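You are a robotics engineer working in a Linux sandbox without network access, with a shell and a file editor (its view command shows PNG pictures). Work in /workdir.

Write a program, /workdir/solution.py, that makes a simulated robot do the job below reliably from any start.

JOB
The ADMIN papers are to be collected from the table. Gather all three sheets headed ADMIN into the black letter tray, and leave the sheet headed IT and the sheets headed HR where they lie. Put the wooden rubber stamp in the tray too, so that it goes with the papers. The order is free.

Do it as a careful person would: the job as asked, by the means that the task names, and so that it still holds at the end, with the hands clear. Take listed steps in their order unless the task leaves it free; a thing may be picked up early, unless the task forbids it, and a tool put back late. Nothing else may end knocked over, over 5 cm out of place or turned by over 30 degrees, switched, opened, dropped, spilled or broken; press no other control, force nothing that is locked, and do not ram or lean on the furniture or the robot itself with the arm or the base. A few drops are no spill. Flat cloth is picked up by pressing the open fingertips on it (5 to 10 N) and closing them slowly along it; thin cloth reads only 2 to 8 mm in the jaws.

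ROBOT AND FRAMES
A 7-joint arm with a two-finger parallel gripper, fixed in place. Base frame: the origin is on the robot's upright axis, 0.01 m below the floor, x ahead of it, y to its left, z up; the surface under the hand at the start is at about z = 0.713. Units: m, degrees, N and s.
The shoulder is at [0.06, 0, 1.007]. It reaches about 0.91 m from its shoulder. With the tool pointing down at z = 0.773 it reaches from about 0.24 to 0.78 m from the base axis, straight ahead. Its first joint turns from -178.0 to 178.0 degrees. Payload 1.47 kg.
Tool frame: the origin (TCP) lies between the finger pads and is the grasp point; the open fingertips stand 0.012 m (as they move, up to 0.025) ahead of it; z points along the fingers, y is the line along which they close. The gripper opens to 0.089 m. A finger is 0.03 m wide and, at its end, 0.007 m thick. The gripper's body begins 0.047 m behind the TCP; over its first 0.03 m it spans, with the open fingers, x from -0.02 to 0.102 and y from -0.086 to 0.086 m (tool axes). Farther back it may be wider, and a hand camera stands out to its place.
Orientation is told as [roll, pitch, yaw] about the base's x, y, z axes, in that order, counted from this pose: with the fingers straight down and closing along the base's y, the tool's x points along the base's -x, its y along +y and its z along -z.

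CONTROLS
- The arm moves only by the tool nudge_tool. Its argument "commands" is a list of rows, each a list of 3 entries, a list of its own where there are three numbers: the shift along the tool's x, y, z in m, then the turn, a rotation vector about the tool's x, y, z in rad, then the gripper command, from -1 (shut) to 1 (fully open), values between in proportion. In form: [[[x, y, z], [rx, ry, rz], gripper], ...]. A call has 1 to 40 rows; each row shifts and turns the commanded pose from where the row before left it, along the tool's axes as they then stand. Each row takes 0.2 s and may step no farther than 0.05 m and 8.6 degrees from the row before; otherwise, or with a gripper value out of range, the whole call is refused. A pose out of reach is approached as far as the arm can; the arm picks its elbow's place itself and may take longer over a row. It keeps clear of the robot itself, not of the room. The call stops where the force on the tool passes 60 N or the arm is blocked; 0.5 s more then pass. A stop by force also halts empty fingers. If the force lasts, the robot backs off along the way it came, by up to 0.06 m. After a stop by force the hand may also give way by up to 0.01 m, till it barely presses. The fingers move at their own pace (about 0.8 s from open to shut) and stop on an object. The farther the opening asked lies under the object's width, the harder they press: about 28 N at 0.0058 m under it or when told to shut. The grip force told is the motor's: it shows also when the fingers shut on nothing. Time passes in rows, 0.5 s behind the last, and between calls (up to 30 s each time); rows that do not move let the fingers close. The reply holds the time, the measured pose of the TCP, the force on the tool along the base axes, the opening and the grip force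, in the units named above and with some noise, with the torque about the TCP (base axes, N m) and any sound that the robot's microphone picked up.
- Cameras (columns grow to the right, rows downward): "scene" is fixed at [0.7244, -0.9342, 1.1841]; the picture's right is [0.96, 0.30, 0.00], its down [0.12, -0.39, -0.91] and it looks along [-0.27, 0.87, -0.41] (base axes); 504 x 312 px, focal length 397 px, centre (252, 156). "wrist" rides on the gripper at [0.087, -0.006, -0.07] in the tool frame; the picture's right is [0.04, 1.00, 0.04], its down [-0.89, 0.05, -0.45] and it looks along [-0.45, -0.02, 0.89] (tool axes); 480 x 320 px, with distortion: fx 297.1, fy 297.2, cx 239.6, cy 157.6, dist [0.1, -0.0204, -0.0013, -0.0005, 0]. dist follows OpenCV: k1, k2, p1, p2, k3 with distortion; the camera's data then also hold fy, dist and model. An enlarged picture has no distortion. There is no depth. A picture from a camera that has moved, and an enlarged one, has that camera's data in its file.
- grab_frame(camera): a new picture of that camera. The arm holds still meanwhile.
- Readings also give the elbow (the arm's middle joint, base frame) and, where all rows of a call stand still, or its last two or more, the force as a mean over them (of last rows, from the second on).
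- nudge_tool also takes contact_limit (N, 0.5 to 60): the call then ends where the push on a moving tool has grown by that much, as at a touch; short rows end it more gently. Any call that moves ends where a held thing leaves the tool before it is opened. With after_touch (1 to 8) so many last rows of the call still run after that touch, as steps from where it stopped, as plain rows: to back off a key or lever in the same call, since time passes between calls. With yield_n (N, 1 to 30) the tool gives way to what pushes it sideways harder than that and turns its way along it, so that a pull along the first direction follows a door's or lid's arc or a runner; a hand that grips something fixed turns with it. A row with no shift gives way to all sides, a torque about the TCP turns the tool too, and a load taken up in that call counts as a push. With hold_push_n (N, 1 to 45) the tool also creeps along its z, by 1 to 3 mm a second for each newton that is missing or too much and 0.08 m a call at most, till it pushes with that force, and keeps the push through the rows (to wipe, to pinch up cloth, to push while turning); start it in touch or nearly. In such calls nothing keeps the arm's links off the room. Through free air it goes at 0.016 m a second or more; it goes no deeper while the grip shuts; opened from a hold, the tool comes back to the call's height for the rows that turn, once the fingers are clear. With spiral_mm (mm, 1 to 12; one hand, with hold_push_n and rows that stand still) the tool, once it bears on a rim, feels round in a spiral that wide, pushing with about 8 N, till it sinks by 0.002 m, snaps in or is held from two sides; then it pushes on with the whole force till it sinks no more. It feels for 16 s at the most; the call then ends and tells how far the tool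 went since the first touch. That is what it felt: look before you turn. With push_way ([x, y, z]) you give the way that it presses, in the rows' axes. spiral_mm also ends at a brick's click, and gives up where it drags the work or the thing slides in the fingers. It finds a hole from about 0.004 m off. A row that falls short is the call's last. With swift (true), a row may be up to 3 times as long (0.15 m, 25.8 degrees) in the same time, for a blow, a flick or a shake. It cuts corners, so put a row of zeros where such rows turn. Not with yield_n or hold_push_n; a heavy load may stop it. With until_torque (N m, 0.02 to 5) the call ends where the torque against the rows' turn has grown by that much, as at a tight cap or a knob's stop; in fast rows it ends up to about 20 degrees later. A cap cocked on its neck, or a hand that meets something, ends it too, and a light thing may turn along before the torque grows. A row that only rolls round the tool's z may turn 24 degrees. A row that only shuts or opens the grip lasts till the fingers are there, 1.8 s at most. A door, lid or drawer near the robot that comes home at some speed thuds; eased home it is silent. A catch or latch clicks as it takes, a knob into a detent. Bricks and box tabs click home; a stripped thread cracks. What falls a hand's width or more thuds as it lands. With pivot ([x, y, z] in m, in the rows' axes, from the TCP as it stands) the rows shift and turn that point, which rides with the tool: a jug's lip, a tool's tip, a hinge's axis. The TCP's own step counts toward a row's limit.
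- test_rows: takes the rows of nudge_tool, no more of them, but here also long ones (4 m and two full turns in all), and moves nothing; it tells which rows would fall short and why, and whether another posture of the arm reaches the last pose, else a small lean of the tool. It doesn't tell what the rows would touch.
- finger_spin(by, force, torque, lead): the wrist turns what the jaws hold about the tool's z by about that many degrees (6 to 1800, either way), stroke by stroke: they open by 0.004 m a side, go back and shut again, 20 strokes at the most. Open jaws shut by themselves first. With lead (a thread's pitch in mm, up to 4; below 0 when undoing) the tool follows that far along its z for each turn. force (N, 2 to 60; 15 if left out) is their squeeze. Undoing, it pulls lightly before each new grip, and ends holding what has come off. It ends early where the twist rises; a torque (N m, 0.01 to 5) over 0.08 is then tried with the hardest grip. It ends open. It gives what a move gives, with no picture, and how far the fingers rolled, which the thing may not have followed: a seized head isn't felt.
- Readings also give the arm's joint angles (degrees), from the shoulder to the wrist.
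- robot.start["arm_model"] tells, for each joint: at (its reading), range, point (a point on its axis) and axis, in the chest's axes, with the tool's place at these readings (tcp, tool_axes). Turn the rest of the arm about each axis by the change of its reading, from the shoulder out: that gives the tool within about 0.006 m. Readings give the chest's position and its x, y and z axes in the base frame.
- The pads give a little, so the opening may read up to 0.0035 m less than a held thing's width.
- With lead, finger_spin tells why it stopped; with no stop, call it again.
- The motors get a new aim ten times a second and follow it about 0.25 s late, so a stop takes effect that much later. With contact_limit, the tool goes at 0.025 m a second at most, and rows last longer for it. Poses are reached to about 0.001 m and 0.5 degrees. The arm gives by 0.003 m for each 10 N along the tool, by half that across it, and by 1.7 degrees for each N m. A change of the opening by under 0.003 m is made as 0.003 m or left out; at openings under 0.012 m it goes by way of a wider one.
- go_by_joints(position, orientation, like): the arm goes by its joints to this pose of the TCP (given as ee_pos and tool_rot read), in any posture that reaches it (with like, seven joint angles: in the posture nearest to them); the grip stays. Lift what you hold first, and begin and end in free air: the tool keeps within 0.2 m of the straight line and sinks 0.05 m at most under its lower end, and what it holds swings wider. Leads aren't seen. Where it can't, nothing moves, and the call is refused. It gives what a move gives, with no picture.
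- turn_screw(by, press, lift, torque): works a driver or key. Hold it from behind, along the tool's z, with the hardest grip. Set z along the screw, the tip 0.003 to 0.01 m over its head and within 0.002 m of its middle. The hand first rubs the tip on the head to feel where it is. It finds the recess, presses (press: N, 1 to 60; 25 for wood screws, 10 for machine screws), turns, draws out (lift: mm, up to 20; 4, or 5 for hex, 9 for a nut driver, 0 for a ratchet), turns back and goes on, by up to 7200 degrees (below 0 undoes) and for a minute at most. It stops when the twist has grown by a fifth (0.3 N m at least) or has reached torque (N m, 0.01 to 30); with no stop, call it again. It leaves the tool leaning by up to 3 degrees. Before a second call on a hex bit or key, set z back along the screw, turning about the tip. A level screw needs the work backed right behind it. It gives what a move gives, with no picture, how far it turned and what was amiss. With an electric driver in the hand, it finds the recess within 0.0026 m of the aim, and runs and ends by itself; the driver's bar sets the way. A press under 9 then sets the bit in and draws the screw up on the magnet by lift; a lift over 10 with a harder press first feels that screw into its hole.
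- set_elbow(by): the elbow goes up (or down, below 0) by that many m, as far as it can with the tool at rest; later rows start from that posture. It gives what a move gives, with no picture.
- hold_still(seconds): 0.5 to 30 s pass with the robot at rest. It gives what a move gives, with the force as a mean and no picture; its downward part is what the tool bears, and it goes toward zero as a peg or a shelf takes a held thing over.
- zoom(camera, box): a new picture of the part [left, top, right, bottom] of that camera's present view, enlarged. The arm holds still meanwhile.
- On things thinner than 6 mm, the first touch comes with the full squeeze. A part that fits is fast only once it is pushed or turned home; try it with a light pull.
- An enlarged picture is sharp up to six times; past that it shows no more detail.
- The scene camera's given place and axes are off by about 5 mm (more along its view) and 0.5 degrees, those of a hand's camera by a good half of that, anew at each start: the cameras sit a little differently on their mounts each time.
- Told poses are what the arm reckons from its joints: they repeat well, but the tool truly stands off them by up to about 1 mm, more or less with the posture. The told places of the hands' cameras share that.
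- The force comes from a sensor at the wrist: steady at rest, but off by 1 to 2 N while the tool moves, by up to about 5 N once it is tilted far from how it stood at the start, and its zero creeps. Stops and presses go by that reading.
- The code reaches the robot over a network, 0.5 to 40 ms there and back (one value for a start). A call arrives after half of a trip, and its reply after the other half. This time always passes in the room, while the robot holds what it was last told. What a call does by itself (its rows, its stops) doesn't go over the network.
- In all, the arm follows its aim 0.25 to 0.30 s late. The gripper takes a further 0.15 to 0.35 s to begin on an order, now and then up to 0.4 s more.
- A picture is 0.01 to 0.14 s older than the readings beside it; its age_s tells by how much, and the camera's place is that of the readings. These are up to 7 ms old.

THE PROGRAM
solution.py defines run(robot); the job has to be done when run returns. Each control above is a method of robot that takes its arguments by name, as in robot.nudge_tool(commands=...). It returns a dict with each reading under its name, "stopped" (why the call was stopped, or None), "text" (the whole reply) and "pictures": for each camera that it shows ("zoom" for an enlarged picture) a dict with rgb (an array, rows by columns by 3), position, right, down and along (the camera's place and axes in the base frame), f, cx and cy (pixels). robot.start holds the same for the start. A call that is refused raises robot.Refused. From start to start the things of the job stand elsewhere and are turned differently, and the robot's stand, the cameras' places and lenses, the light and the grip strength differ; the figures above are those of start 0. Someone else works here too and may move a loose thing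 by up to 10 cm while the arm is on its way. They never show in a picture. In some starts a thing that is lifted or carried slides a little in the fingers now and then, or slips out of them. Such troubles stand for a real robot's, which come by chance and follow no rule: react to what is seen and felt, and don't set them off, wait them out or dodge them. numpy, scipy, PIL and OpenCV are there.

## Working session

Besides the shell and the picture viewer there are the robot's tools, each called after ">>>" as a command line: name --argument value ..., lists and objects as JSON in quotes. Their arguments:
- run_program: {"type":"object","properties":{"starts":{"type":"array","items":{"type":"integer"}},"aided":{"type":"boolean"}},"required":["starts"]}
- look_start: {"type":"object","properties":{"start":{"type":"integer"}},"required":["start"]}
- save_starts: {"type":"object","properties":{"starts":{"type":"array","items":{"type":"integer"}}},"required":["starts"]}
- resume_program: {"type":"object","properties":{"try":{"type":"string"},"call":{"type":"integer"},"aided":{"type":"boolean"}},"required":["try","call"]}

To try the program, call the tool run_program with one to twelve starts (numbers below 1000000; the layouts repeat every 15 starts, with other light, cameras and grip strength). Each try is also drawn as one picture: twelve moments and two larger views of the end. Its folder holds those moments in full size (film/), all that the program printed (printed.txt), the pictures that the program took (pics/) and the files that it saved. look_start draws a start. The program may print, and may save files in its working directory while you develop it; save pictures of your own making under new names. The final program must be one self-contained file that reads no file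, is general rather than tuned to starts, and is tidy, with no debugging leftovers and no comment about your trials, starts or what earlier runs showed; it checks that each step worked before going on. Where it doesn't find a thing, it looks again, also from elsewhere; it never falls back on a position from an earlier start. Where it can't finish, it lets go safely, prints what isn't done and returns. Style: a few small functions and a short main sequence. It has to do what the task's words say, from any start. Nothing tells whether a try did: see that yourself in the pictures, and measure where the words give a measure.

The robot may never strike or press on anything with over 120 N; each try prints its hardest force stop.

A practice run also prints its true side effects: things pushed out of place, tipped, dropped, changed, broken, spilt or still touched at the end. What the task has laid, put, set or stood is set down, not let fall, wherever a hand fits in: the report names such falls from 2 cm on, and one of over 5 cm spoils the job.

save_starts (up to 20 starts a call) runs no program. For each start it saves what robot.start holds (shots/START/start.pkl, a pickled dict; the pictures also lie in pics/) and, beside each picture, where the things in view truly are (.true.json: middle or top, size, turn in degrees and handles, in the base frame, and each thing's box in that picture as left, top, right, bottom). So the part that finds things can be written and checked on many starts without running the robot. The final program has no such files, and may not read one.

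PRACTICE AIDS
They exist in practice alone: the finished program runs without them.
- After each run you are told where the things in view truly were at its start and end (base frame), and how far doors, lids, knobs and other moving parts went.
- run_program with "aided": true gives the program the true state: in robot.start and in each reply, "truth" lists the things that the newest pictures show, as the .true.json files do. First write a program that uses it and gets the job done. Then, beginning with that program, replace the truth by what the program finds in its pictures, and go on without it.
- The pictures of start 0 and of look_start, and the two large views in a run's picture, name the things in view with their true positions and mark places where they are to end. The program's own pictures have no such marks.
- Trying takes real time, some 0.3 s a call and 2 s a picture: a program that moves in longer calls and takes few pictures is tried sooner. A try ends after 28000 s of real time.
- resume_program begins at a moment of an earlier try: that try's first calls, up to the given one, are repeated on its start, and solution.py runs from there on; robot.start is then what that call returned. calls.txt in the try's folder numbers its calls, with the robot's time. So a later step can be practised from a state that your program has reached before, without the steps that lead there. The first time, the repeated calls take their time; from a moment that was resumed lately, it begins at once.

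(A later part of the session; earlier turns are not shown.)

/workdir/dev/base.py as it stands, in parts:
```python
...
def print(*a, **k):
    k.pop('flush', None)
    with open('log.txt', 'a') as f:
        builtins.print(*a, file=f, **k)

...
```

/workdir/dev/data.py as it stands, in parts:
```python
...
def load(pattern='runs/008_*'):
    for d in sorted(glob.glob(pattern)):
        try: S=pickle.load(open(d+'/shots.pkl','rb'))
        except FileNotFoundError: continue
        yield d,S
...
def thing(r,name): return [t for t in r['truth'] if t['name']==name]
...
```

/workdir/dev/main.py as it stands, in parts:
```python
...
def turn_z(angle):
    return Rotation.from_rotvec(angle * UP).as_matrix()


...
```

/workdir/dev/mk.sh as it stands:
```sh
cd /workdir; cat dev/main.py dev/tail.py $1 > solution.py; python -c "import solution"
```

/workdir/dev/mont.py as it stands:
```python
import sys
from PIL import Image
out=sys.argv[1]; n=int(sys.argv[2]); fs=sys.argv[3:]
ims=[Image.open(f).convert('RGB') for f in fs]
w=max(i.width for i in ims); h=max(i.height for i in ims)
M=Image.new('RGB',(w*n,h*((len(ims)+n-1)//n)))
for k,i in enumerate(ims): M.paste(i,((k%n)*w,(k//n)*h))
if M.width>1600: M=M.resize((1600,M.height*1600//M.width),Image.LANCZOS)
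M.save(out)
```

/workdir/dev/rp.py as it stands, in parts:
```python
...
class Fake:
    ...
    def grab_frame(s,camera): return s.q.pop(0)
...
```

View /workdir/v/a.png

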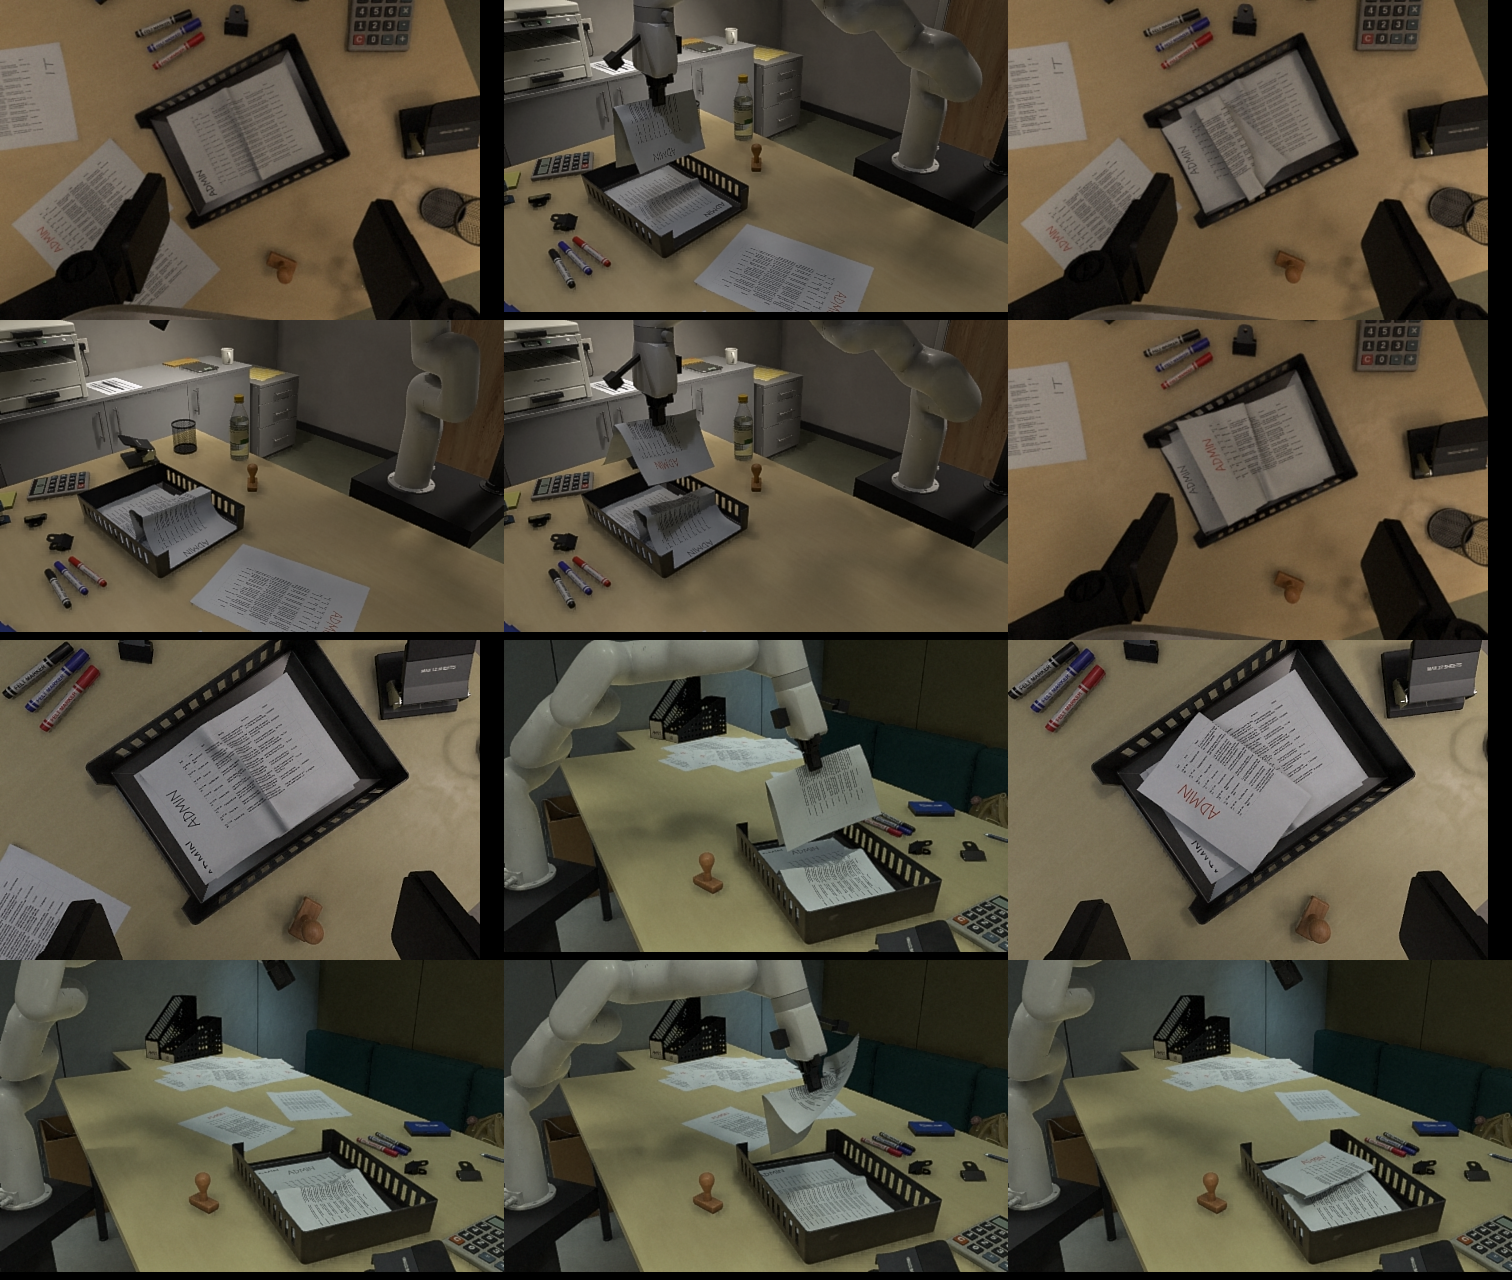

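```bash
cd /workdir && ls runs | sed 's/_start.*//' | uniq -c | tr '\n' ' '; cat > dev/h2.py <<'E'
import sys; sys.path.insert(0,'dev')
from data import *
from scipy.spatial.transform import Rotation as Ro
np.set_printoptions(linewidth=200)
for d,S in load(sys.argv[1]):
    L=[r for t,r in S if 'change' in t and 'file_sheet' in t and 'truth' in r][-3:]
    for r in L:
        P=np.array(r['pose']['ee_pos']); A=Ro.from_euler('xyz',r['pose']['tool_rot'],degrees=True).as_matrix()@np.diag([-1,1,-1])
        h=min(thing(r,'document'),key=lambda t:np.linalg.norm(t['centre']-P))
        c=np.round((np.array(h['own_corners'])-P)@A*1000).astype(int)
        print(d[-8:],'lean x %+3.0f y %+3.0f'%(np.degrees(np.arcsin(A[2,0])),np.degrees(np.arcsin(A[2,1]))),'x',c[:,0],'y',c[:,1],'z',c[:,2])
E
python dev/h2.py 'runs/013_*'; python - <<'E'
import pickle,glob
S=pickle.load(open(sorted(glob.glob('/workdir/runs/013_*/shots.pkl'))[0],'rb'))
for t in S[0][1]['truth']:
    if t['name'] in('document','tray'): print(t)
E
```

```text
      1 002       1 003       1 004       3 005       3 006       4 007      12 008       8 012      10 013      12 014       1 015       1 016       8 017       8 018       1 019       1 020      12 021      12 022 start105 lean x  -0 y  -0 x [-86  95  91 -98] y [ 124   82 -120  -91] z [ 62 116  63 106]
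start105 lean x  +0 y  -0 x [ -80   93   67 -101] y [ 129  106 -115 -116] z [ -1  88 -43  54]
start105 lean x  +0 y  -0 x [-99  92  66 -98] y [  52   11 -124  -48] z [136 147  83 138]
start109 lean x  +6 y -11 x [-101  109  108 -106] y [ 133   96 -108  -75] z [ 74 123 113 140]
start109 lean x  +6 y -10 x [-107  110  108 -108] y [ 93  79 -73 -50] z [126 137 142 153]
start109 lean x  +6 y -11 x [ -90  110   79 -109] y [ 144  121 -143 -123] z [ -2  86 -23  84]
start136 lean x  +5 y  +5 x [-107  108  107 -107] y [ 50  45 -53 -50] z [150 151 149 150]
start136 lean x  +4 y  +5 x [-110   72   60 -105] y [ 132  102 -140  -59] z [ 24 -81  79 147]
start136 lean x  +5 y  +7 x [-109  106  106 -109] y [ 38  35 -49 -49] z [153 154 150 150]
start155 lean x  +1 y  -2 x [-98  97  97 -99] y [ 45  42 -60 -52] z [139 141 133 135]
start155 lean x  +1 y  -2 x [-82  95  88 -97] y [ 103   44 -126 -117] z [108 141  -2  60]
start155 lean x  +1 y  -1 x [-100   96   96 -100] y [ 55  57 -72 -60] z [134 134 125 132]
tart3003 lean x  -0 y  +0 x [-97  98  98 -96] y [ 73  62 -76 -59] z [122 130 119 131]
tart3003 lean x  +0 y  -0 x [-97  97  94 -97] y [ 45  36 -81 -59] z [138 141 117 131]
tart3003 lean x  +0 y  +0 x [-96  96  94 -97] y [  95   74 -101  -78] z [102 122  94 117]
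tart4011 lean x  +7 y  +2 x [-106  108  106 -107] y [103  77 -96 -65] z [113 137 123 143]
tart4011 lean x  +8 y  +2 x [-107  107  106 -109] y [ 82  60 -87 -65] z [133 146 130 143]
tart4011 lean x  +7 y  +2 x [-109  106  105 -109] y [ 80  64 -93 -65] z [134 143 127 143]
tart5018 lean x  +4 y  +3 x [-102  101  101 -101] y [ 63  46 -48 -50] z [134 144 143 141]
tart5018 lean x  +4 y  +2 x [-100   99   98 -102] y [ 94  67 -92 -74] z [112 134 113 128]
tart5018 lean x  +4 y  +3 x [-101  100   98 -102] y [ 88  63 -96 -75] z [117 134 109 127]
tart6009 lean x  -0 y  +0 x [-107  105  107 -107] y [ 53  56 -54 -43] z [148 148 149 152]
tart6009 lean x  +0 y  +0 x [-110   83   61 -101] y [ 132  111 -144  -62] z [ 24 -65  71 148]
tart6009 lean x  +0 y  -0 x [-109  104  106 -109] y [ 15  34 -33 -30] z [158 157 156 155]
tart7015 lean x +15 y  +8 x [-109  112  111 -111] y [ 86  52 -82 -58] z [138 155 141 152]
tart7015 lean x +15 y  +9 x [-117   64   68 -114] y [ 137  115 -148  -73] z [ 46 -79  78 142]
tart7015 lean x +15 y  +8 x [-106  112  104 -112] y [ 124   86 -131  -93] z [ 97 136  85 130]
tart8021 lean x  +0 y  -0 x [-95  96  94 -97] y [ 100   73 -100  -75] z [ 96 122  96 120]
tart8021 lean x  -0 y  -0 x [-87  95  91 -97] y [ 123   91 -117  -94] z [ 52 107  66 101]
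tart8021 lean x  +0 y  -0 x [-94  97  96 -96] y [ 69  44 -88 -62] z [127 138 111 128]
{'name': 'document', 'centre': [0.459, 0.059, 0.713], 'corners': [[0.602, -0.033, 0.713], [0.498, 0.225, 0.715], [0.316, 0.152, 0.714], [0.419, -0.106, 0.713]], 'top_z': 0.715, 'own_corners': [[0.419, -0.106, 0.713], [0.602, -0.033, 0.713], [0.498, 0.225, 0.715], [0.316, 0.152, 0.714]], 'lies_open': 1.0}
{'name': 'tray', 'top': [0.516, -0.28, 0.716], 'size': [0.232, 0.319], 'yaw': 90.0}
{'name': 'document', 'centre': [0.544, 0.078, 0.714], 'corners': [[0.687, -0.013, 0.713], [0.582, 0.244, 0.714], [0.4, 0.17, 0.714], [0.505, -0.087, 0.714]], 'top_z': 0.715, 'own_corners': [[0.505, -0.087, 0.714], [0.687, -0.013, 0.713], [0.582, 0.244, 0.714], [0.4, 0.17, 0.714]], 'lies_open': 1.0}
{'name': 'document', 'centre': [0.627, 0.098, 0.713], 'corners': [[0.763, -0.004, 0.718], [0.677, 0.26, 0.715], [0.49, 0.199, 0.713], [0.577, -0.065, 0.713]], 'top_z': 0.718, 'own_corners': [[0.577, -0.065, 0.713], [0.763, -0.004, 0.718], [0.677, 0.26, 0.715], [0.49, 0.199, 0.713]], 'lies_open': 1.0}
```

```bash
cd /workdir && cat dev/x2.py; echo ------; head -50 dev/e5.py; nproc
```

```text
def _run(robot):
    arm=Arm(robot); arm.opening=0
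    r=robot.grab_frame(camera='scene'); tt=[t for t in r['truth'] if t['name']=='tray'][0]
    v=View(r['pictures']['scene']); u,w=np.int32(v.pixels(np.array(tt['top'])+0.07*UP)).tolist()
    z=tt['top'][2]-0.003; place=Rect(np.array(tt['top']),np.radians(tt['yaw']),0,0)
    def show(t):
        r=robot.zoom(camera='scene',box=[u-120,w-75,u+120,w+75]); print(t,'%.3f'%(arm.point[2]-z),_state(r,tt))
    for height in [0.17,0.036]:
        hang = np.clip(height - 0.04, TIP_LENGTH, 0.13)
        arm.move(*reaching_pose(at_height(place.centre, z + height - hang), hand_yaw(place), hang * UP), step=0.03 if height > 0.16 else 0.015)
        show(height)
    arm.feel_down(z); show('touch')
    arm.jaws(0.05,8,hold_push_n=4); show('open')
    arm.rise(z+0.08); show('up')
    for a in (0,0.06,-0.06):
        arm.opening=0.015
        arm.move(*reaching_pose(at_height(place.point(a,0),z+0.07),hand_yaw(place)))
        arm.feel_down(z); arm.jaws(arm.opening,3,hold_push_n=8)
        arm.rise(z+0.07); show('pressed')
    for a in (0.05,-0.05):
        arm.opening=0.05
        arm.move(*reaching_pose(at_height(place.point(a,0),z+0.07),hand_yaw(place._replace(yaw=place.yaw+np.pi/2))))
        arm.feel_down(z); arm.jaws(arm.opening,3,hold_push_n=8); show('on')
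        arm.rise(z+0.07); show('pressed')
------

def leaned(az, roll, lean):
    return turn_z(az) @ Rotation.from_rotvec([0, -lean, 0]).as_matrix() @ turn_z(roll) @ DOWN

def swing(arm, point, axes, tag):
    pose = to_polar_pose(point, axes)
    like = [np.degrees(pose[0]), 10, 0, 80, 0, 70, 180 - np.degrees(pose[3])]
    rpy = Rotation.from_matrix(axes @ DOWN).as_euler("xyz", degrees=True)
    try:
        arm.reading = arm.robot.go_by_joints(position=point.tolist(), orientation=rpy.tolist(), like=like)
        arm.point, arm.axes = point, axes
        arm.log("swing " + tag)
    except arm.robot.Refused as e:
        print("REFUSED", tag, e)
        arm.move(point, axes, tag=tag)

def view(arm, mount, target, distance, tag, roll=np.pi, lean=None):
    lens, gaze = mount
    lean = np.arctan2(-gaze[0], gaze[2]) if lean is None else lean
    while True:
        axes = leaned(polar(target)[0], roll, lean)
        point = target - axes @ (lens + distance * gaze)
        if wrist_distance(point, lean) < ARM_SPAN - 0.01 or lean > 1.3:
            break
        lean += 0.02
    swing(arm, point, axes, tag)
    return keep(tag, arm.robot.grab_frame(camera="wrist"))

def run(robot):
    arm = Arm(robot)
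    w = robot.start["pictures"]["wrist"]
    mount = arm.axes.T @ (w["position"] - arm.point), arm.axes.T @ (w["along"] - 0.07 * w["down"])
    keep("start", robot.start)
    tray = [t for t in robot.start["truth"] if t["name"] == "tray"][0]
    docs = [t for t in robot.start["truth"] if t["name"] == "document"]
    stamp = [t for t in robot.start["truth"] if t["name"] == "rubber stamp"][0]
    table = stamp["foot_top_z"][0]
    guess = arm.point[2] - 0.33
    arm.move(arm.point + 0.1 * UP)
    for az in np.radians([60, 25, -10, -45, -80]):
        view(arm, mount, np.append((SHOULDER + turn_z(az) @ [0.57, 0, 0])[:2], guess), 0.68, "survey", lean=np.arctan2(-mount[1][0], mount[1][2]) + 0.15)
    pile = np.array(docs[1]["centre"])
    for roll in (np.pi / 3, 5 * np.pi / 3):
        view(arm, mount, pile, 0.5, "calib", roll, 0.0)
    r = view(arm, mount, pile, 0.55, "pile")
    d = docs[1]; oc = np.array(d["own_corners"])
    u, v = project(r["pictures"]["wrist"], oc.mean(0))
    keep("zoom", robot.zoom(camera="wrist", box=[int(u) - 135, int(v) - 90, int(u) + 135, int(v) + 90]))
    view(arm, mount, np.array(tray["top"]), 0.57, "tray")
    keep("scene", robot.grab_frame(camera="scene"))
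2
```

```bash
cd /workdir && for f in e1 e2 e3 e4; do echo "#### $f"; cat dev/$f.py | cut -c1-220; done; cat dev/x0.py; cat dev/x1.py | head -30
```

```text
#### e1

def run(robot):
    arm = Arm(robot)
    scene = robot.start["pictures"]["scene"]
    print(type(robot.start["truth"]), robot.start["truth"])
    docs = [t for t in robot.start["truth"] if t["name"] == "document"]
    d = docs[1]
    c = np.array(d["centre"]); oc = np.array(d["own_corners"])
    L = oc[3] - oc[0]
    yaw = np.degrees(np.arctan2(L[1], L[0])) - 90
    R = rot_of([0, 0, yaw])
    arm.go(c + [0, 0, 0.25], R)
    print(arm.last["text"], list(arm.last))
    arm.go(c + [0, 0, 0.035], R, grip=grip_for(0.06))
    arm.go(c + [0, 0, 0.0], R, step=0.003, contact_limit=4, tag="touch")
    print(arm.last["text"])
    zoom_at(robot, scene, c, 40)
    arm.jaws(np.linspace(arm.grip, -1, 15), hold_push_n=6)
    print(arm.last["text"])
    show_truth(zoom_at(robot, scene, c, 40))
    robot.grab_frame(camera="wrist")
    arm.go(arm.pos + [0, 0, 0.05], R, step=0.01)
    show_truth(zoom_at(robot, scene, c, 50))
    arm.go(arm.pos + [0, 0, 0.15], R, step=0.02)
    show_truth(robot.grab_frame(camera="scene"))
    robot.grab_frame(camera="wrist")
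    arm.log("end")
#### e2

def run(robot):
    arm = Arm(robot)
    r = robot.grab_frame(camera="scene")
    scene = r["pictures"]["scene"]
    tray = [t for t in r["truth"] if t["name"] == "tray"][0]
    c = np.array(tray["top"])
    R = rot_of([0, -10, 0])
    R = Rot.from_euler("z", tray["yaw"], degrees=True).as_matrix() @ R
    arm.go(arm.pos + [0, 0, 0.04])
    arm.go(c + [0, 0, 0.25], R, step=0.03)
    show_truth(zoom_at(robot, scene, c + [0,0,0.05], 80))
    for h in (0.15, 0.1, 0.06, 0.03):
        arm.go(c + [0, 0, h], R, step=0.01)
        show_truth(zoom_at(robot, scene, c + [0,0,0.05], 70))
    arm.jaws(np.linspace(-1, grip_for(0.06), 6))
    show_truth(zoom_at(robot, scene, c + [0,0,0.05], 70))
    arm.go(c + [-0.03, 0, 0.25], R, step=0.03)
    show_truth(zoom_at(robot, scene, c + [0,0,0.02], 60))
    robot.grab_frame(camera="wrist")
    arm.log("end")
#### e3

def free_yaw(point, yaw):
    az = polar(point)[0]
    return az + np.pi / 2 + (yaw - az - np.pi / 2) % np.pi

def run(robot):
    arm = Arm(robot)
    scene = robot.start["pictures"]["scene"]
    for k, width in ((1, 0.03), (0, 0.04), (2, 0.05)):
        r = robot.grab_frame(camera="scene")
        show_truth(r)
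        tray = [t for t in r["truth"] if t["name"] == "tray"][0]
        d = [t for t in r["truth"] if t["name"] == "document"][k]
        c, yaw, w, l = doc_pose(d)
        c[2] = d["centre"][2]
        yaw = free_yaw(c, yaw)
        arm.move(c + 0.27 * UP, tool_axes(c + 0.27 * UP, yaw), opening=width)
        arm.move(c + 0.035 * UP, tool_axes(c + 0.035 * UP, yaw))
        arm.move(c, step=0.003, contact_limit=3, tag="touch")
        arm.jaws(width, 3, hold_push_n=6)
        arm.jaws(0, 8, hold_push_n=6)
        show_truth(zoom_at(robot, scene, c, 40))
        arm.move(c + 0.27 * UP, tool_axes(c + 0.27 * UP, yaw), step=0.025)
        show_truth(zoom_at(robot, scene, c + 0.15 * UP, 80))
        robot.grab_frame(camera="wrist")
        t = np.array(tray["top"]); ty = free_yaw(t, np.radians(tray["yaw"]))
        arm.move(t + 0.27 * UP, tool_axes(t + 0.27 * UP, ty), step=0.03)
        show_truth(robot.grab_frame(camera="wrist"))
        arm.move(t + 0.2 * UP, tool_axes(t + 0.2 * UP, ty), step=0.03)
        arm.move(t + 0.04 * UP, tool_axes(t + 0.04 * UP, ty), step=0.015)
        arm.move(t, step=0.003, contact_limit=2, tag="touch")
        show_truth(zoom_at(robot, scene, t + 0.03 * UP, 70))
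        arm.jaws(width + 0.005, 6, hold_push_n=2)
        arm.move(t + 0.27 * UP, tool_axes(t + 0.27 * UP, ty))
        show_truth(zoom_at(robot, scene, t + 0.03 * UP, 70))
    arm.jaws(0)
#### e4

def run(robot):
    arm = Arm(robot)
    scene = robot.start["pictures"]["scene"]
    keep("start", robot.start)
    tray = [t for t in robot.start["truth"] if t["name"] == "tray"][0]
    docs = [t for t in robot.start["truth"] if t["name"] == "document"]
    stamp = [t for t in robot.start["truth"] if t["name"] == "rubber stamp"][0]
    table = stamp["foot_top_z"][0]
    arm.move(np.append(arm.point[:2], 1.17))
    for az in np.radians([-70, -30, 10, 50]):
        look_from(arm, SHOULDER + turn_z(az) @ [0.48, 0, 0.38], "survey", 0.6)
    pile = np.array(docs[1]["centre"])
    for roll in (0.6, 2 * np.pi - 0.6):
        look_at(arm, pile, roll, "calib")
    width = 0.06
    for k in (1, 0, 2):
        r = look_from(arm, np.array(tray["top"]) + 0.5 * UP, "tray")
        keep("scene", robot.grab_frame(camera="scene"))
        tray = ([t for t in r["truth"] if t["name"] == "tray"] + [tray])[0]
        r = look_from(arm, pile + 0.5 * UP, "pile")
        show_truth(r)
        d = min([t for t in r["truth"] if t["name"] == "document"], key=lambda t: np.linalg.norm(np.subtract(t["centre"], docs[k]["centre"])))
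        c, yaw, w, l = doc_pose(d)
        c[2] = d["centre"][2]
        oc = np.array(d["own_corners"])
        for e, (a, b) in enumerate(((2, 3), (0, 1))):
            u, v = project(r["pictures"]["wrist"], 0.4 * (oc[a] + oc[b]) + 0.2 * c)
            u = int(np.clip(u, 120, 360)); v = int(np.clip(v, 80, 240))
            keep("head%d" % e, robot.zoom(camera="wrist", box=[u - 120, v - 80, u + 120, v + 80]))
        yaw = free_yaw(c, yaw + TWIST)
        arm.move(c + 0.2 * UP, tool_axes(c + 0.2 * UP, yaw), opening=width)
        arm.move(c + 0.035 * UP, tool_axes(c + 0.035 * UP, yaw))
        arm.move(c, step=0.003, contact_limit=3, tag="touch")
        arm.jaws(width, 3, hold_push_n=6)
        arm.jaws(0, 12, hold_push_n=6)
        arm.move(c + 0.27 * UP, tool_axes(c + 0.27 * UP, yaw), step=0.025, tag="lift")
        show_truth(zoom_at(robot, scene, c + 0.15 * UP, 80))
        t = np.array(tray["top"]); ty = free_yaw(t, np.radians(tray["yaw"]) + TWIST)
        arm.move(t + 0.27 * UP, tool_axes(t + 0.27 * UP, ty), step=0.03, tag="carry")
        show_truth(keep("held", robot.grab_frame(camera="wrist")))
        r = keep("sceneheld", robot.grab_frame(camera="scene"))
        tray = ([t for t in r["truth"] if t["name"] == "tray"] + [tray])[0]
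        t = np.array(tray["top"]); ty = free_yaw(t, np.radians(tray["yaw"]) + TWIST)
        arm.move(t + 0.17 * UP, tool_axes(t + 0.17 * UP, ty), step=0.03)
        show_truth(zoom_at(robot, scene, t + 0.08 * UP, 80))
        arm.move(t + 0.033 * UP, tool_axes(t + 0.033 * UP, ty), step=0.015, tag="lower")
        arm.jaws(width + 0.01, 6)
        arm.move(t + 0.27 * UP, tool_axes(t + 0.27 * UP, ty), tag="leave")
        show_truth(zoom_at(robot, scene, t + 0.03 * UP, 70))
    r = look_from(arm, np.array(tray["top"]) + 0.5 * UP, "tray")
    show_truth(r)
    for h in (0.45, 0.32):
        r = look_from(arm, np.append(stamp["centre"][:2], table + h), "stamp")
        stamp = ([t for t in r["truth"] if t["name"] == "rubber stamp"] + [stamp])[0]
        show_truth(r)
    knob = np.array(stamp["handles"][0])
    yaw = polar(knob)[0] + np.pi + 0.8
    arm.move(knob + 0.2 * UP, tool_axes(knob, yaw), opening=0.065)
    arm.move(knob + 0.08 * UP)
    r = keep("stampnear", robot.grab_frame(camera="wrist")); show_truth(r)
    r = robot.grab_frame(camera="scene")
    stamp = ([t for t in r["truth"] if t["name"] == "rubber stamp"] + [stamp])[0]
    knob = np.array(stamp["handles"][0])
    arm.move(knob + 0.08 * UP)
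    arm.move(knob, step=0.015)
    keep("stampat", robot.grab_frame(camera="wrist"))
    arm.jaws(0)
    arm.move(knob + 0.11 * UP, step=0.02, tag="lift")
    show_truth(keep("stampheld", robot.grab_frame(camera="wrist")))
    along = turn_z(np.radians(tray["yaw"]))[:, 1]
    spot = min((t + s * 0.06 * along for s in (1, -1)), key=lambda p: polar(p)[1]) + (knob[2] - table) * UP
    yaw = polar(spot)[0] + np.pi + 0.8
    arm.move(spot + 0.11 * UP, tool_axes(spot + 0.11 * UP, yaw), step=0.03, tag="carry")
    arm.move(spot + 0.03 * UP, tool_axes(spot + 0.03 * UP, yaw), step=0.02)
    arm.move(spot - 0.01 * UP, step=0.003, contact_limit=3, tag="touch")
    arm.jaws(0.06)
    arm.move(spot + 0.15 * UP, tool_axes(spot + 0.15 * UP, yaw), step=0.02)
    show_truth(look_from(arm, np.array(tray["top"]) + 0.5 * UP, "tray"))
    zoom_at(robot, scene, t + 0.03 * UP, 70)

def _state(r, tt):
    y=np.radians(tt['yaw']); R=np.array([[np.cos(y),-np.sin(y)],[np.sin(y),np.cos(y)]]); o=[]
    for h in r['truth']:
        if h['name']!='document': continue
        oc=np.array(h['own_corners'])-tt['top']; p=oc[:,:2]@R
        if (abs(p.mean(0))<0.15).all():
            o.append(' '.join('(%+4.0f %+4.0f %3.0f)'%(a*1000,b*1000,c*1000) for (a,b),c in zip(p,oc[:,2]))+' top %.0f %.2f'%((h['top_z']-tt['top'][2])*1000,h['lies_open']))
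    return ' | '.join(o)

def _state(r, tt):
    y=np.radians(tt['yaw']); R=np.array([[np.cos(y),-np.sin(y)],[np.sin(y),np.cos(y)]]); o=[]
    for h in r['truth']:
        if h['name']!='document': continue
        oc=np.array(h['own_corners'])-tt['top']; p=oc[:,:2]@R
        if (abs(p.mean(0))<0.15).all():
            o.append(' '.join('(%+4.0f %+4.0f %3.0f)'%(a*1000,b*1000,c*1000) for (a,b),c in zip(p,oc[:,2]))+' top %.0f %.2f'%((h['top_z']-tt['top'][2])*1000,h['lies_open']))
    return ' | '.join(o)
def _run(robot):
    arm=Arm(robot); arm.opening=0
    r=robot.grab_frame(camera='scene'); tt=[t for t in r['truth'] if t['name']=='tray'][0]
    v=View(r['pictures']['scene']); u,w=np.int32(v.pixels(np.array(tt['top'])+0.07*UP)).tolist()
    z=tt['top'][2]-0.003; place=Rect(np.array(tt['top']),np.radians(tt['yaw']),0,0)
    print(_state(r,tt))
    for height in [0.2,0.17,0.155,0.14,0.125,0.11,0.09,0.07,0.05,0.036]:
        hang = np.clip(height - 0.04, TIP_LENGTH, 0.13)
        arm.move(*reaching_pose(at_height(place.centre, z + height - hang), hand_yaw(place), hang * UP), step=0.03 if height > 0.16 else 0.015)
        r=robot.zoom(camera='scene',box=[u-120,w-75,u+120,w+75]); print(height,_state(r,tt))
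    arm.jaws(0.07,6)
    r=robot.zoom(camera='scene',box=[u-120,w-75,u+120,w+75]); print('open',_state(r,tt))
    arm.rise(z+0.2)
    r=robot.zoom(camera='scene',box=[u-120,w-75,u+120,w+75]); print('up',_state(r,tt))
```

```bash
cd /workdir && grep -n "^TWIST\|TWIST =" runs/00[5-7]*/solution.py; for d in runs/00[5-7]*; do echo $d; done; for d in $(grep -l "TWIST = *np.pi\|TWIST=np.pi\|TWIST = *1" runs/00[5-7]*/solution.py); do d=$(dirname $d); echo "## $d"; grep -iE "lift|doc" $d/printed.txt | cut -c1-200 | head -24; done
```

```text
runs/006_start14/solution.py:144:TWIST = np.pi/2
runs/006_start2/solution.py:144:TWIST = np.pi/2
runs/006_start7/solution.py:144:TWIST = np.pi/2
runs/007_start10/solution.py:144:TWIST = 0
runs/007_start14/solution.py:144:TWIST = 0
runs/007_start2/solution.py:144:TWIST = 0
runs/007_start7/solution.py:144:TWIST = 0
runs/005_start14
runs/005_start2
runs/005_start7
runs/006_start14
runs/006_start2
runs/006_start7
runs/007_start10
runs/007_start14
runs/007_start2
runs/007_start7
## runs/006_start14
## runs/006_start2
## runs/006_start7
```

```bash
cd /workdir && ls runs/006_start14; for s in 14 2 7; do echo "## $s"; grep -iE "lift|lower|touch|carry" runs/006_start$s/log.txt | cut -c1-170 | head -12; tail -8 runs/006_start$s/log.txt | cut -c1-220; done; python dev/mont.py v/a.png 6 $(for s in 14 2 7; do ls runs/006_start$s/pics/*zoom.png | awk 'NR%5==3||NR%5==0' | head -6; done)
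```

```text
calls.txt
film
film.png
log.txt
pics
printed.txt
shots.pkl
solution.py
## 14
[  39.3] touch: t=44.2 p=[0.5478, 0.0766, 0.7434] r=[0.2, 0.3, 116.5] err=[-0.7 -0.9 20.4] [-0.2   0.3   0.07] F=[-0.1, 0.1, 0.8] T=[-0.03, 0.0, -0.01] o=0.06 ff=0.2 J=[-
[  92.4] lift: t=58.2 p=[0.5475, 0.0767, 0.991] r=[0.1, 0.1, 116.5] err=[-1.  -0.8 -2. ] [-0.1   0.1   0.07] F=[0.1, 0.1, -0.2] T=[-0.01, 0.0, -0.01] o=0.0016 ff=23.8 J=[
[ 104.8] carry: t=62.0 p=[0.6375, -0.3257, 0.993] r=[0.1, 0.4, 82.1] err=[-0.5 -0.7 -2. ] [-0.1  0.4 -0.1] F=[-0.2, 0.4, 0.1] T=[-0.06, -0.05, 0.02] o=0.0016 ff=23.1 J=[-
[ 118.4] lower: t=66.0 p=[0.637, -0.3268, 0.7573] r=[0.1, 0.4, 82.0] err=[-1.  -1.8 -0.7] [-0.1  0.4  0. ] F=[0.2, -0.3, 2.4] T=[0.01, 0.0, 0.01] o=0.0016 ff=23.7 J=[-44,
[ 143.4] touch: t=84.9 p=[0.4785, 0.0501, 0.7434] r=[0.0, 0.2, 119.2] err=[ 0.5 -1.4 21.4] [-0.    0.2   0.05] F=[-0.4, 0.3, 0.7] T=[-0.04, -0.04, 0.0] o=0.06 ff=0.1 J=[-
[ 169.9] lift: t=92.7 p=[0.4772, 0.0503, 0.9889] r=[0.2, 0.1, 119.3] err=[-0.8 -1.2 -3.1] [-0.2   0.1  -0.05] F=[-0.2, 0.1, -0.3] T=[-0.02, -0.03, 0.0] o=0.0016 ff=24.4 J
[ 185.9] carry: t=97.4 p=[0.6364, -0.3258, 0.9962] r=[0.0, 0.3, 82.0] err=[-1.6 -0.8  1.2] [-0.   0.3  0. ] F=[-0.2, 0.2, 0.0] T=[-0.04, -0.03, 0.02] o=0.0016 ff=25.4 J=[
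[ 205.7] lower: t=101.5 p=[0.6389, -0.327, 0.7648] r=[-0.5, 0.4, 82.0] err=[ 0.9 -2.   6.8] [ 0.5  0.4 -0. ] F=[0.2, 0.5, 6.8] T=[-0.03, -0.01, 0.0] o=0.002 ff=24.6 J=[-4
[ 239.5] touch: t=120.0 p=[0.6326, 0.1102, 0.7434] r=[0.1, 0.2, 118.0] err=[-0.1 -1.3 21.4] [-0.1   0.2   0.09] F=[0.1, 0.2, 0.5] T=[-0.03, -0.01, 0.0] o=0.0596 ff=0.2 J=
[ 288.4] lift: t=133.5 p=[0.6323, 0.1098, 0.9886] r=[0.1, -0.2, 117.8] err=[-0.4 -1.7 -3.4] [-0.1  -0.2   0.29] F=[0.0, 0.4, -0.1] T=[-0.05, -0.01, -0.01] o=0.0016 ff=25.
[ 301.8] carry: t=137.2 p=[0.6485, -0.2851, 0.9942] r=[0.0, 0.2, 85.0] err=[10.5 39.9 -0.8] [ 0.01  0.2  -3.  ] F=[-0.2, 0.0, 0.1] T=[-0.01, -0.02, 0.03] o=0.0016 ff=25.3
[ 322.8] lower: t=141.2 p=[0.6398, -0.3264, 0.7618] r=[-0.3, 0.2, 82.2] err=[ 1.8 -1.4  3.8] [ 0.3  0.2 -0.2] F=[-0.2, 0.0, 5.9] T=[-0.09, 0.05, -0.01] o=0.0016 ff=25.0 J
[ 399.8] jaws: t=172.5 p=[0.6475, -0.2643, 0.7921] r=[0.3, 0.1, -158.2] err=[1.1 1.3 0. ] [-0.3   0.1  -0.33] F=[0.09, 0.3, 0.37] T=[-0.03, 0.0, 0.0] o=0.06 ff=0.0 J=[-165, -67, 115, 77, 60, 73, -74] stop= 
[ 404.9] move: t=174.6 p=[0.6462, -0.2642, 0.9341] r=[0.3, 0.1, -158.2] err=[-0.2  1.4  0.1] [-0.3   0.1  -0.33] F=[-0.2, 0.4, 0.0] T=[-0.05, -0.03, -0.01] o=0.06 ff=0.0 J=[-167, -57, 108, 68, 53, 87, -70] stop= 
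[ 407.1] look tray: t=177.2 p=[0.5863, -0.3022, 1.127] r=[-0.4, 22.2, 150.7] err=[-1.   1.2 -0.7] [ 0.42  0.43 -0.05] F=[-0.1, 0.3, 0.0] T=[-0.03, -0.03, -0.02] o=0.0888 ff=0.1 J=[-148, -44, 83, 85, 56, 80, -30] stop= 
      doc [0.623, -0.323, 0.749] top 0.821 yaw -9.9 w 0.190 l 0.272 open 0.88 cz [0.793, 0.768, 0.738, 0.74]
      tray [0.638, -0.325, 0.725] 172.0 None [0.216, 0.297]
      doc [0.631, -0.328, 0.736] top 0.777 yaw -11.2 w 0.196 l 0.277 open 0.96 cz [0.753, 0.733, 0.729, 0.729]
      doc [0.622, -0.305, 0.77] top 0.897 yaw -17.1 w 0.187 l 0.233 open 0.7 cz [0.802, 0.897, 0.751, 0.757]
      rubber stamp [0.66, -0.264, 0.777] 82.0 18 [0.06, 0.03, 0.075]
## 2
[  43.6] touch: t=49.5 p=[0.5852, 0.0204, 0.8181] r=[0.1, 0.1, 109.3] err=[-0.8 -1.1 21.1] [-0.1   0.1  -0.11] F=[-0.5, -0.2, 0.8] T=[0.03, -0.06, 0.01] o=0.06 ff=0.5 J=[
[ 103.1] lift: t=64.1 p=[0.5847, 0.02, 1.0615] r=[0.0, 0.3, 109.2] err=[-1.3 -1.5 -5.5] [ 0.    0.3  -0.01] F=[-0.1, 0.0, -0.6] T=[0.01, -0.03, 0.0] o=0.0023 ff=3.0 J=[1,
[ 118.9] carry: t=68.1 p=[0.6051, -0.4111, 1.0706] r=[5.9, 9.1, 176.5] err=[-1.9 -1.1  0.6] [ 0.06 -0.03 -0.03] F=[-0.5, 0.0, -0.6] T=[-0.01, -0.1, 0.01] o=0.0023 ff=3.6 
[ 135.3] lower: t=72.3 p=[0.6066, -0.4118, 0.8337] r=[0.1, 0.2, 176.0] err=[-0.4 -1.8  0.7] [-0.1  0.2  0. ] F=[-0.3, 0.2, -0.3] T=[-0.04, -0.06, -0.01] o=0.0023 ff=3.9 J
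[ 162.8] touch: t=89.9 p=[0.475, 0.0038, 0.8179] r=[0.0, 0.1, 106.7] err=[-0.8 -1.5 20.9] [-0.    0.1   0.11] F=[-0.7, 0.4, 0.4] T=[-0.01, -0.1, 0.0] o=0.0596 ff=0.1 J=[-
[ 208.1] lift: t=103.7 p=[0.4744, 0.0034, 1.0632] r=[0.3, 0.3, 106.8] err=[-1.4 -1.9 -3.8] [-0.3   0.3   0.01] F=[-0.2, -0.1, -0.8] T=[0.01, -0.04, 0.0] o=0.0016 ff=28.0 
[ 221.9] carry: t=107.8 p=[0.6061, -0.4112, 1.0713] r=[5.9, 9.4, 176.6] err=[-0.9 -1.2  1.3] [ 0.08  0.28 -0.09] F=[-0.7, 0.0, -0.4] T=[-0.01, -0.13, -0.02] o=0.0016 ff=2
[ 245.0] lower: t=112.0 p=[0.606, -0.4115, 0.834] r=[0.1, -0.2, 175.9] err=[-1.  -1.5  1. ] [-0.1 -0.2  0.1] F=[-0.4, -0.4, 0.7] T=[0.04, -0.07, -0.02] o=0.0016 ff=28.6 J
[ 277.6] touch: t=128.0 p=[0.6635, 0.0274, 0.8182] r=[0.0, 0.1, 101.9] err=[-1.2 -1.8 22.2] [ 0.   0.1 -0.2] F=[-1.0, -0.2, 0.1] T=[0.04, -0.11, 0.0] o=0.06 ff=0.1 J=[-12
[ 324.8] lift: t=141.1 p=[0.6627, 0.028, 1.061] r=[0.0, 0.4, 101.8] err=[-2.  -1.2 -5. ] [ 0.   0.4 -0.1] F=[-1.0, -0.2, -0.4] T=[0.02, -0.15, -0.01] o=0.0016 ff=28.1 J=[
[ 338.7] carry: t=144.9 p=[0.6059, -0.4108, 1.0715] r=[6.3, 9.2, 176.6] err=[-1.1 -0.8  1.5] [-0.32  0.08 -0.11] F=[-0.5, 0.2, -0.4] T=[-0.02, -0.09, -0.03] o=0.0016 ff=2
[ 356.2] lower: t=148.8 p=[0.6063, -0.4119, 0.8367] r=[0.0, 0.2, 176.0] err=[-0.7 -1.9  3.7] [ 0.   0.2 -0. ] F=[-0.8, -0.6, 2.5] T=[0.08, -0.17, -0.03] o=0.0016 ff=28.2 
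[ 431.4] jaws: t=176.5 p=[0.546, -0.4073, 0.8675] r=[0.3, -0.1, -173.9] err=[-1.1 -1.5 -0.3] [-0.3  -0.1  -0.06] F=[-0.84, -0.02, -0.06] T=[0.0, -0.11, 0.0] o=0.06 ff=0.0 J=[-53, 39, 19, 81, -13, 63, -38] stop= 
[ 434.0] move: t=178.6 p=[0.5465, -0.4069, 1.013] r=[0.3, -0.1, -173.9] err=[-0.6 -1.1 -1. ] [-0.3  -0.1  -0.06] F=[-0.6, -0.2, -0.6] T=[0.02, -0.09, 0.0] o=0.06 ff=0.1 J=[-51, 36, 19, 62, -11, 84, -41] stop= 
[ 435.9] look tray: t=180.9 p=[0.5582, -0.3821, 1.2022] r=[0.1, 21.9, 143.4] err=[-1.3 -0.2 -0.5] [-0.01  0.13 -0.23] F=[-0.7, -0.3, -0.1] T=[0.03, -0.12, 0.03] o=0.0888 ff=0.1 J=[-47, 18, 13, 62, -5, 78, 1] stop= 
      doc [0.601, -0.4, 0.829] top 0.908 yaw 86.8 w 0.213 l 0.301 open 0.91 cz [0.876, 0.886, 0.834, 0.803]
      tray [0.607, -0.41, 0.8] -94.0 None [0.235, 0.324]
      doc [0.604, -0.402, 0.821] top 0.881 yaw 84.9 w 0.216 l 0.305 open 0.96 cz [0.832, 0.873, 0.828, 0.8]
      doc [0.597, -0.407, 0.838] top 0.942 yaw 85.2 w 0.218 l 0.281 open 0.84 cz [0.885, 0.942, 0.832, 0.803]
      rubber stamp [0.546, -0.41, 0.843] -149.0 2 [0.065, 0.033, 0.082]
## 7
[  45.3] touch: t=50.4 p=[0.5826, 0.1253, 0.7932] r=[0.0, 0.2, 116.2] err=[-0.7 -1.2 20.2] [ 0.    0.2  -0.05] F=[0.1, 0.1, 0.9] T=[-0.01, 0.02, 0.01] o=0.0601 ff=0.0 J=[
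[  75.3] lift: t=58.0 p=[0.582, 0.1258, 1.0377] r=[0.1, 0.2, 116.4] err=[-1.3 -0.7 -5.3] [-0.1   0.2  -0.25] F=[0.0, -0.3, -0.6] T=[0.04, -0.02, 0.0] o=0.0028 ff=6.8 J=[2
[  95.6] carry: t=63.0 p=[0.7401, -0.3727, 1.0458] r=[19.5, 19.8, -162.5] err=[-0.9 -0.7  0.8] [-0.05 -0.03 -0.08] F=[0.0, -0.3, -0.5] T=[0.02, -0.03, 0.02] o=0.0028 ff=5
[ 112.7] lower: t=67.2 p=[0.7412, -0.3732, 0.8127] r=[11.2, 11.7, -164.7] err=[ 0.2 -1.2  4.7] [-0.14  0.   -0.16] F=[0.3, 0.2, 4.0] T=[0.0, 0.04, 0.03] o=0.0028 ff=5.7 J
[ 146.4] touch: t=85.2 p=[0.6752, 0.1675, 0.7933] r=[0.1, 0.2, 118.8] err=[-1.5 -0.7 21.3] [-0.1   0.2   0.07] F=[-0.2, -0.2, 0.8] T=[0.03, -0.03, 0.01] o=0.0596 ff=0.2 J
[ 178.4] lift: t=97.2 p=[0.6744, 0.1676, 1.0368] r=[0.3, 0.3, 118.9] err=[-2.3 -0.6 -5.2] [-0.3   0.3  -0.03] F=[0.0, 0.0, 0.0] T=[0.01, 0.02, 0.0] o=0.0015 ff=28.1 J=[5,
[ 192.4] carry: t=102.2 p=[0.7402, -0.3726, 1.046] r=[19.4, 19.7, -162.6] err=[-0.8 -0.6  1. ] [ 0.02 -0.16 -0.02] F=[0.1, 0.0, -0.1] T=[0.01, 0.0, -0.01] o=0.0015 ff=27.
[ 208.9] lower: t=106.3 p=[0.7396, -0.3737, 0.8102] r=[11.1, 11.9, -165.0] err=[-1.4 -1.7  2.2] [-0.1   0.14  0.16] F=[-0.2, 0.0, 1.6] T=[0.09, -0.02, -0.03] o=0.0015 ff=
[ 255.9] touch: t=126.3 p=[0.7619, -0.3201, 0.8165] r=[1.1, 16.0, 159.3] err=[-1.9 -1.1  1.5] [-0.08 -0.01 -0.1 ] F=[-0.1, -0.2, 0.1] T=[0.03, -0.02, 0.02] o=0.0596 ff=0.
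[ 324.4] lift: t=136.9 p=[0.7647, -0.3187, 1.0791] r=[2.3, 30.0, 159.7] err=[ 0.9  0.3 -5.9] [-0.24 -0.3  -0.1 ] F=[-0.1, -0.2, -0.2] T=[0.01, -0.03, 0.03] o=0.0015 ff=27
[ 334.2] carry: t=139.3 p=[0.7411, -0.3717, 1.0438] r=[19.2, 19.5, -162.8] err=[ 0.1  0.3 -1.2] [ 0.15 -0.41  0.09] F=[-0.1, -0.1, 0.1] T=[0.02, 0.0, -0.01] o=0.0015 ff=2
[ 357.5] lower: t=143.5 p=[0.7399, -0.3723, 0.8073] r=[11.1, 11.7, -165.0] err=[-1.1 -0.3 -0.7] [-0.1  -0.05  0.12] F=[-0.2, -0.2, 0.3] T=[0.03, -0.04, 0.0] o=0.0015 ff=2
[ 436.8] jaws: t=177.1 p=[0.6815, -0.3863, 0.8389] r=[5.5, 4.9, -165.6] err=[-1.3  0.2 -0.1] [-0.13 -0.27 -0.17] F=[-0.28, -0.29, 0.12] T=[0.04, -0.06, 0.01] o=0.0601 ff=0.1 J=[-25, 59, -14, 52, 13, 63, -51] stop= 
[ 439.1] move: t=179.4 p=[0.6822, -0.3867, 0.9876] r=[9.7, 9.1, -165.2] err=[-0.6 -0.2 -0.4] [ 0.25 -0.43 -0.03] F=[0.0, -0.1, -0.1] T=[0.0, -0.01, 0.02] o=0.0601 ff=0.0 J=[-26, 49, -14, 46, 12, 72, -50] stop= 
[ 441.3] look tray: t=182.3 p=[0.7091, -0.3605, 1.1665] r=[0.4, 33.0, 151.5] err=[ 1.2  0.3 -2.3] [-0.32 -0.23 -0.12] F=[-0.2, 0.0, -0.2] T=[-0.01, -0.05, 0.02] o=0.0888 ff=0.0 J=[-19, 37, -21, 47, 15, 65, -6] stop= 
      doc [0.717, -0.356, 0.784] top 0.824 yaw -255.5 w 0.212 l 0.299 open 0.99 cz [0.776, 0.814, 0.824, 0.787]
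      tray [0.741, -0.372, 0.775] 104.0 None [0.244, 0.335]
      doc [0.756, -0.307, 0.808] top 0.916 yaw 71.9 w 0.201 l 0.295 open 0.88 cz [0.781, 0.781, 0.916, 0.798]
      doc [0.766, -0.406, 0.823] top 0.899 yaw -206.2 w 0.207 l 0.252 open 0.73 cz [0.896, 0.846, 0.795, 0.875]
      rubber stamp [0.684, -0.385, 0.82] 148.0 6 [0.064, 0.033, 0.08]
```

View /workdir/v/a.png

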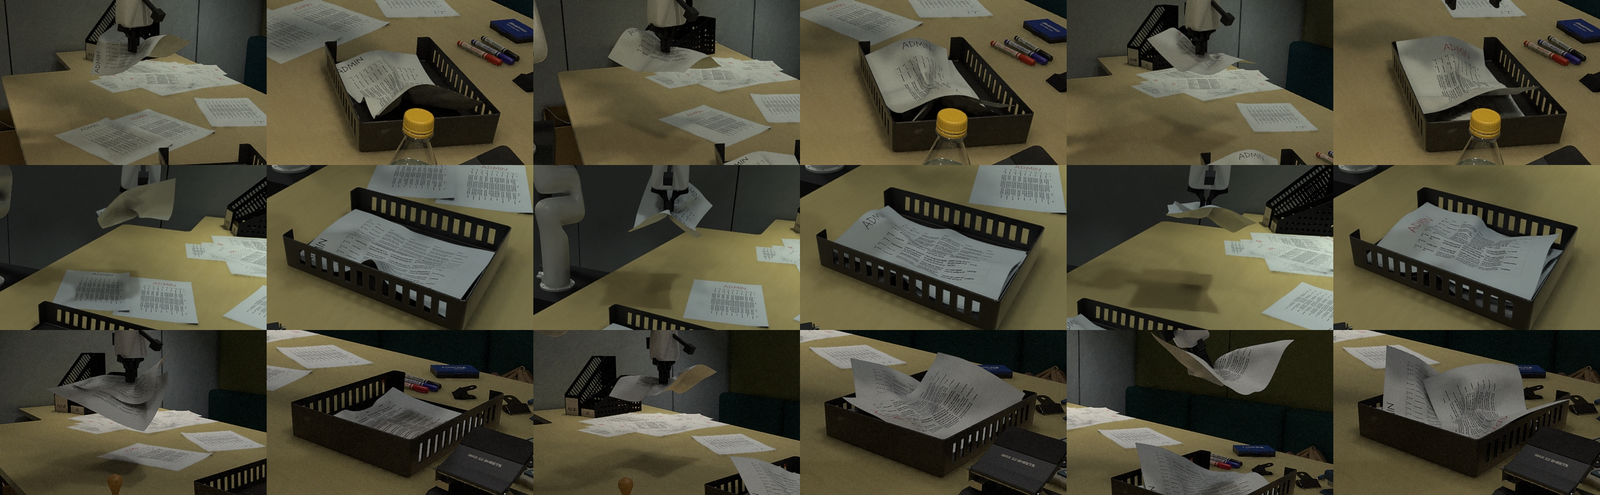

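```bash
cd /workdir; cp dev/main.py dev/main_022.py; sed -n 58,76p runs/022_start9008/calls.txt | tr '\n' ';'; cat > dev/x6.py <<'E'
def _state(r, tt):
    y=np.radians(tt['yaw']); R=np.array([[np.cos(y),-np.sin(y)],[np.sin(y),np.cos(y)]]); o=[]
    for h in r['truth']:
        if h['name']!='document': continue
        oc=np.array(h['own_corners'])-tt['top']; p=oc[:,:2]@R
        if (abs(p.mean(0))<0.15).all():
            o.append(' '.join('(%+4.0f %+4.0f %3.0f)'%(a*1000,b*1000,c*1000) for (a,b),c in zip(p,oc[:,2]))+' top %.0f %.2f'%((h['top_z']-tt['top'][2])*1000,h['lies_open']))
    return '\n      '.join(o)
def _run(robot):
    r=robot.grab_frame(camera='scene'); tt=[t for t in r['truth'] if t['name']=='tray'][0]
    print('tcp',np.round((np.array(robot.start['ee_pos'])-tt['top'])@turn_z(np.radians(tt['yaw']))*1000)); print('     ',_state(r,tt))
E
sh dev/mk.sh dev/x6.py
```

```text
58 95.1 s zoom;59 98.3 s go_by_joints;60 100.7 s nudge_tool;61 100.8 s grab_frame;62 102.8 s nudge_tool;63 104.0 s nudge_tool;64 108.7 s nudge_tool;65 111.5 s nudge_tool;66 115.1 s nudge_tool;67 115.1 s grab_frame;68 116.2 s nudge_tool;69 117.6 s nudge_tool;70 119.0 s nudge_tool;71 120.5 s nudge_tool;72 123.7 s nudge_tool;73 126.7 s nudge_tool;74 128.1 s nudge_tool;75 131.5 s go_by_joints;76 131.5 s grab_frame;
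```

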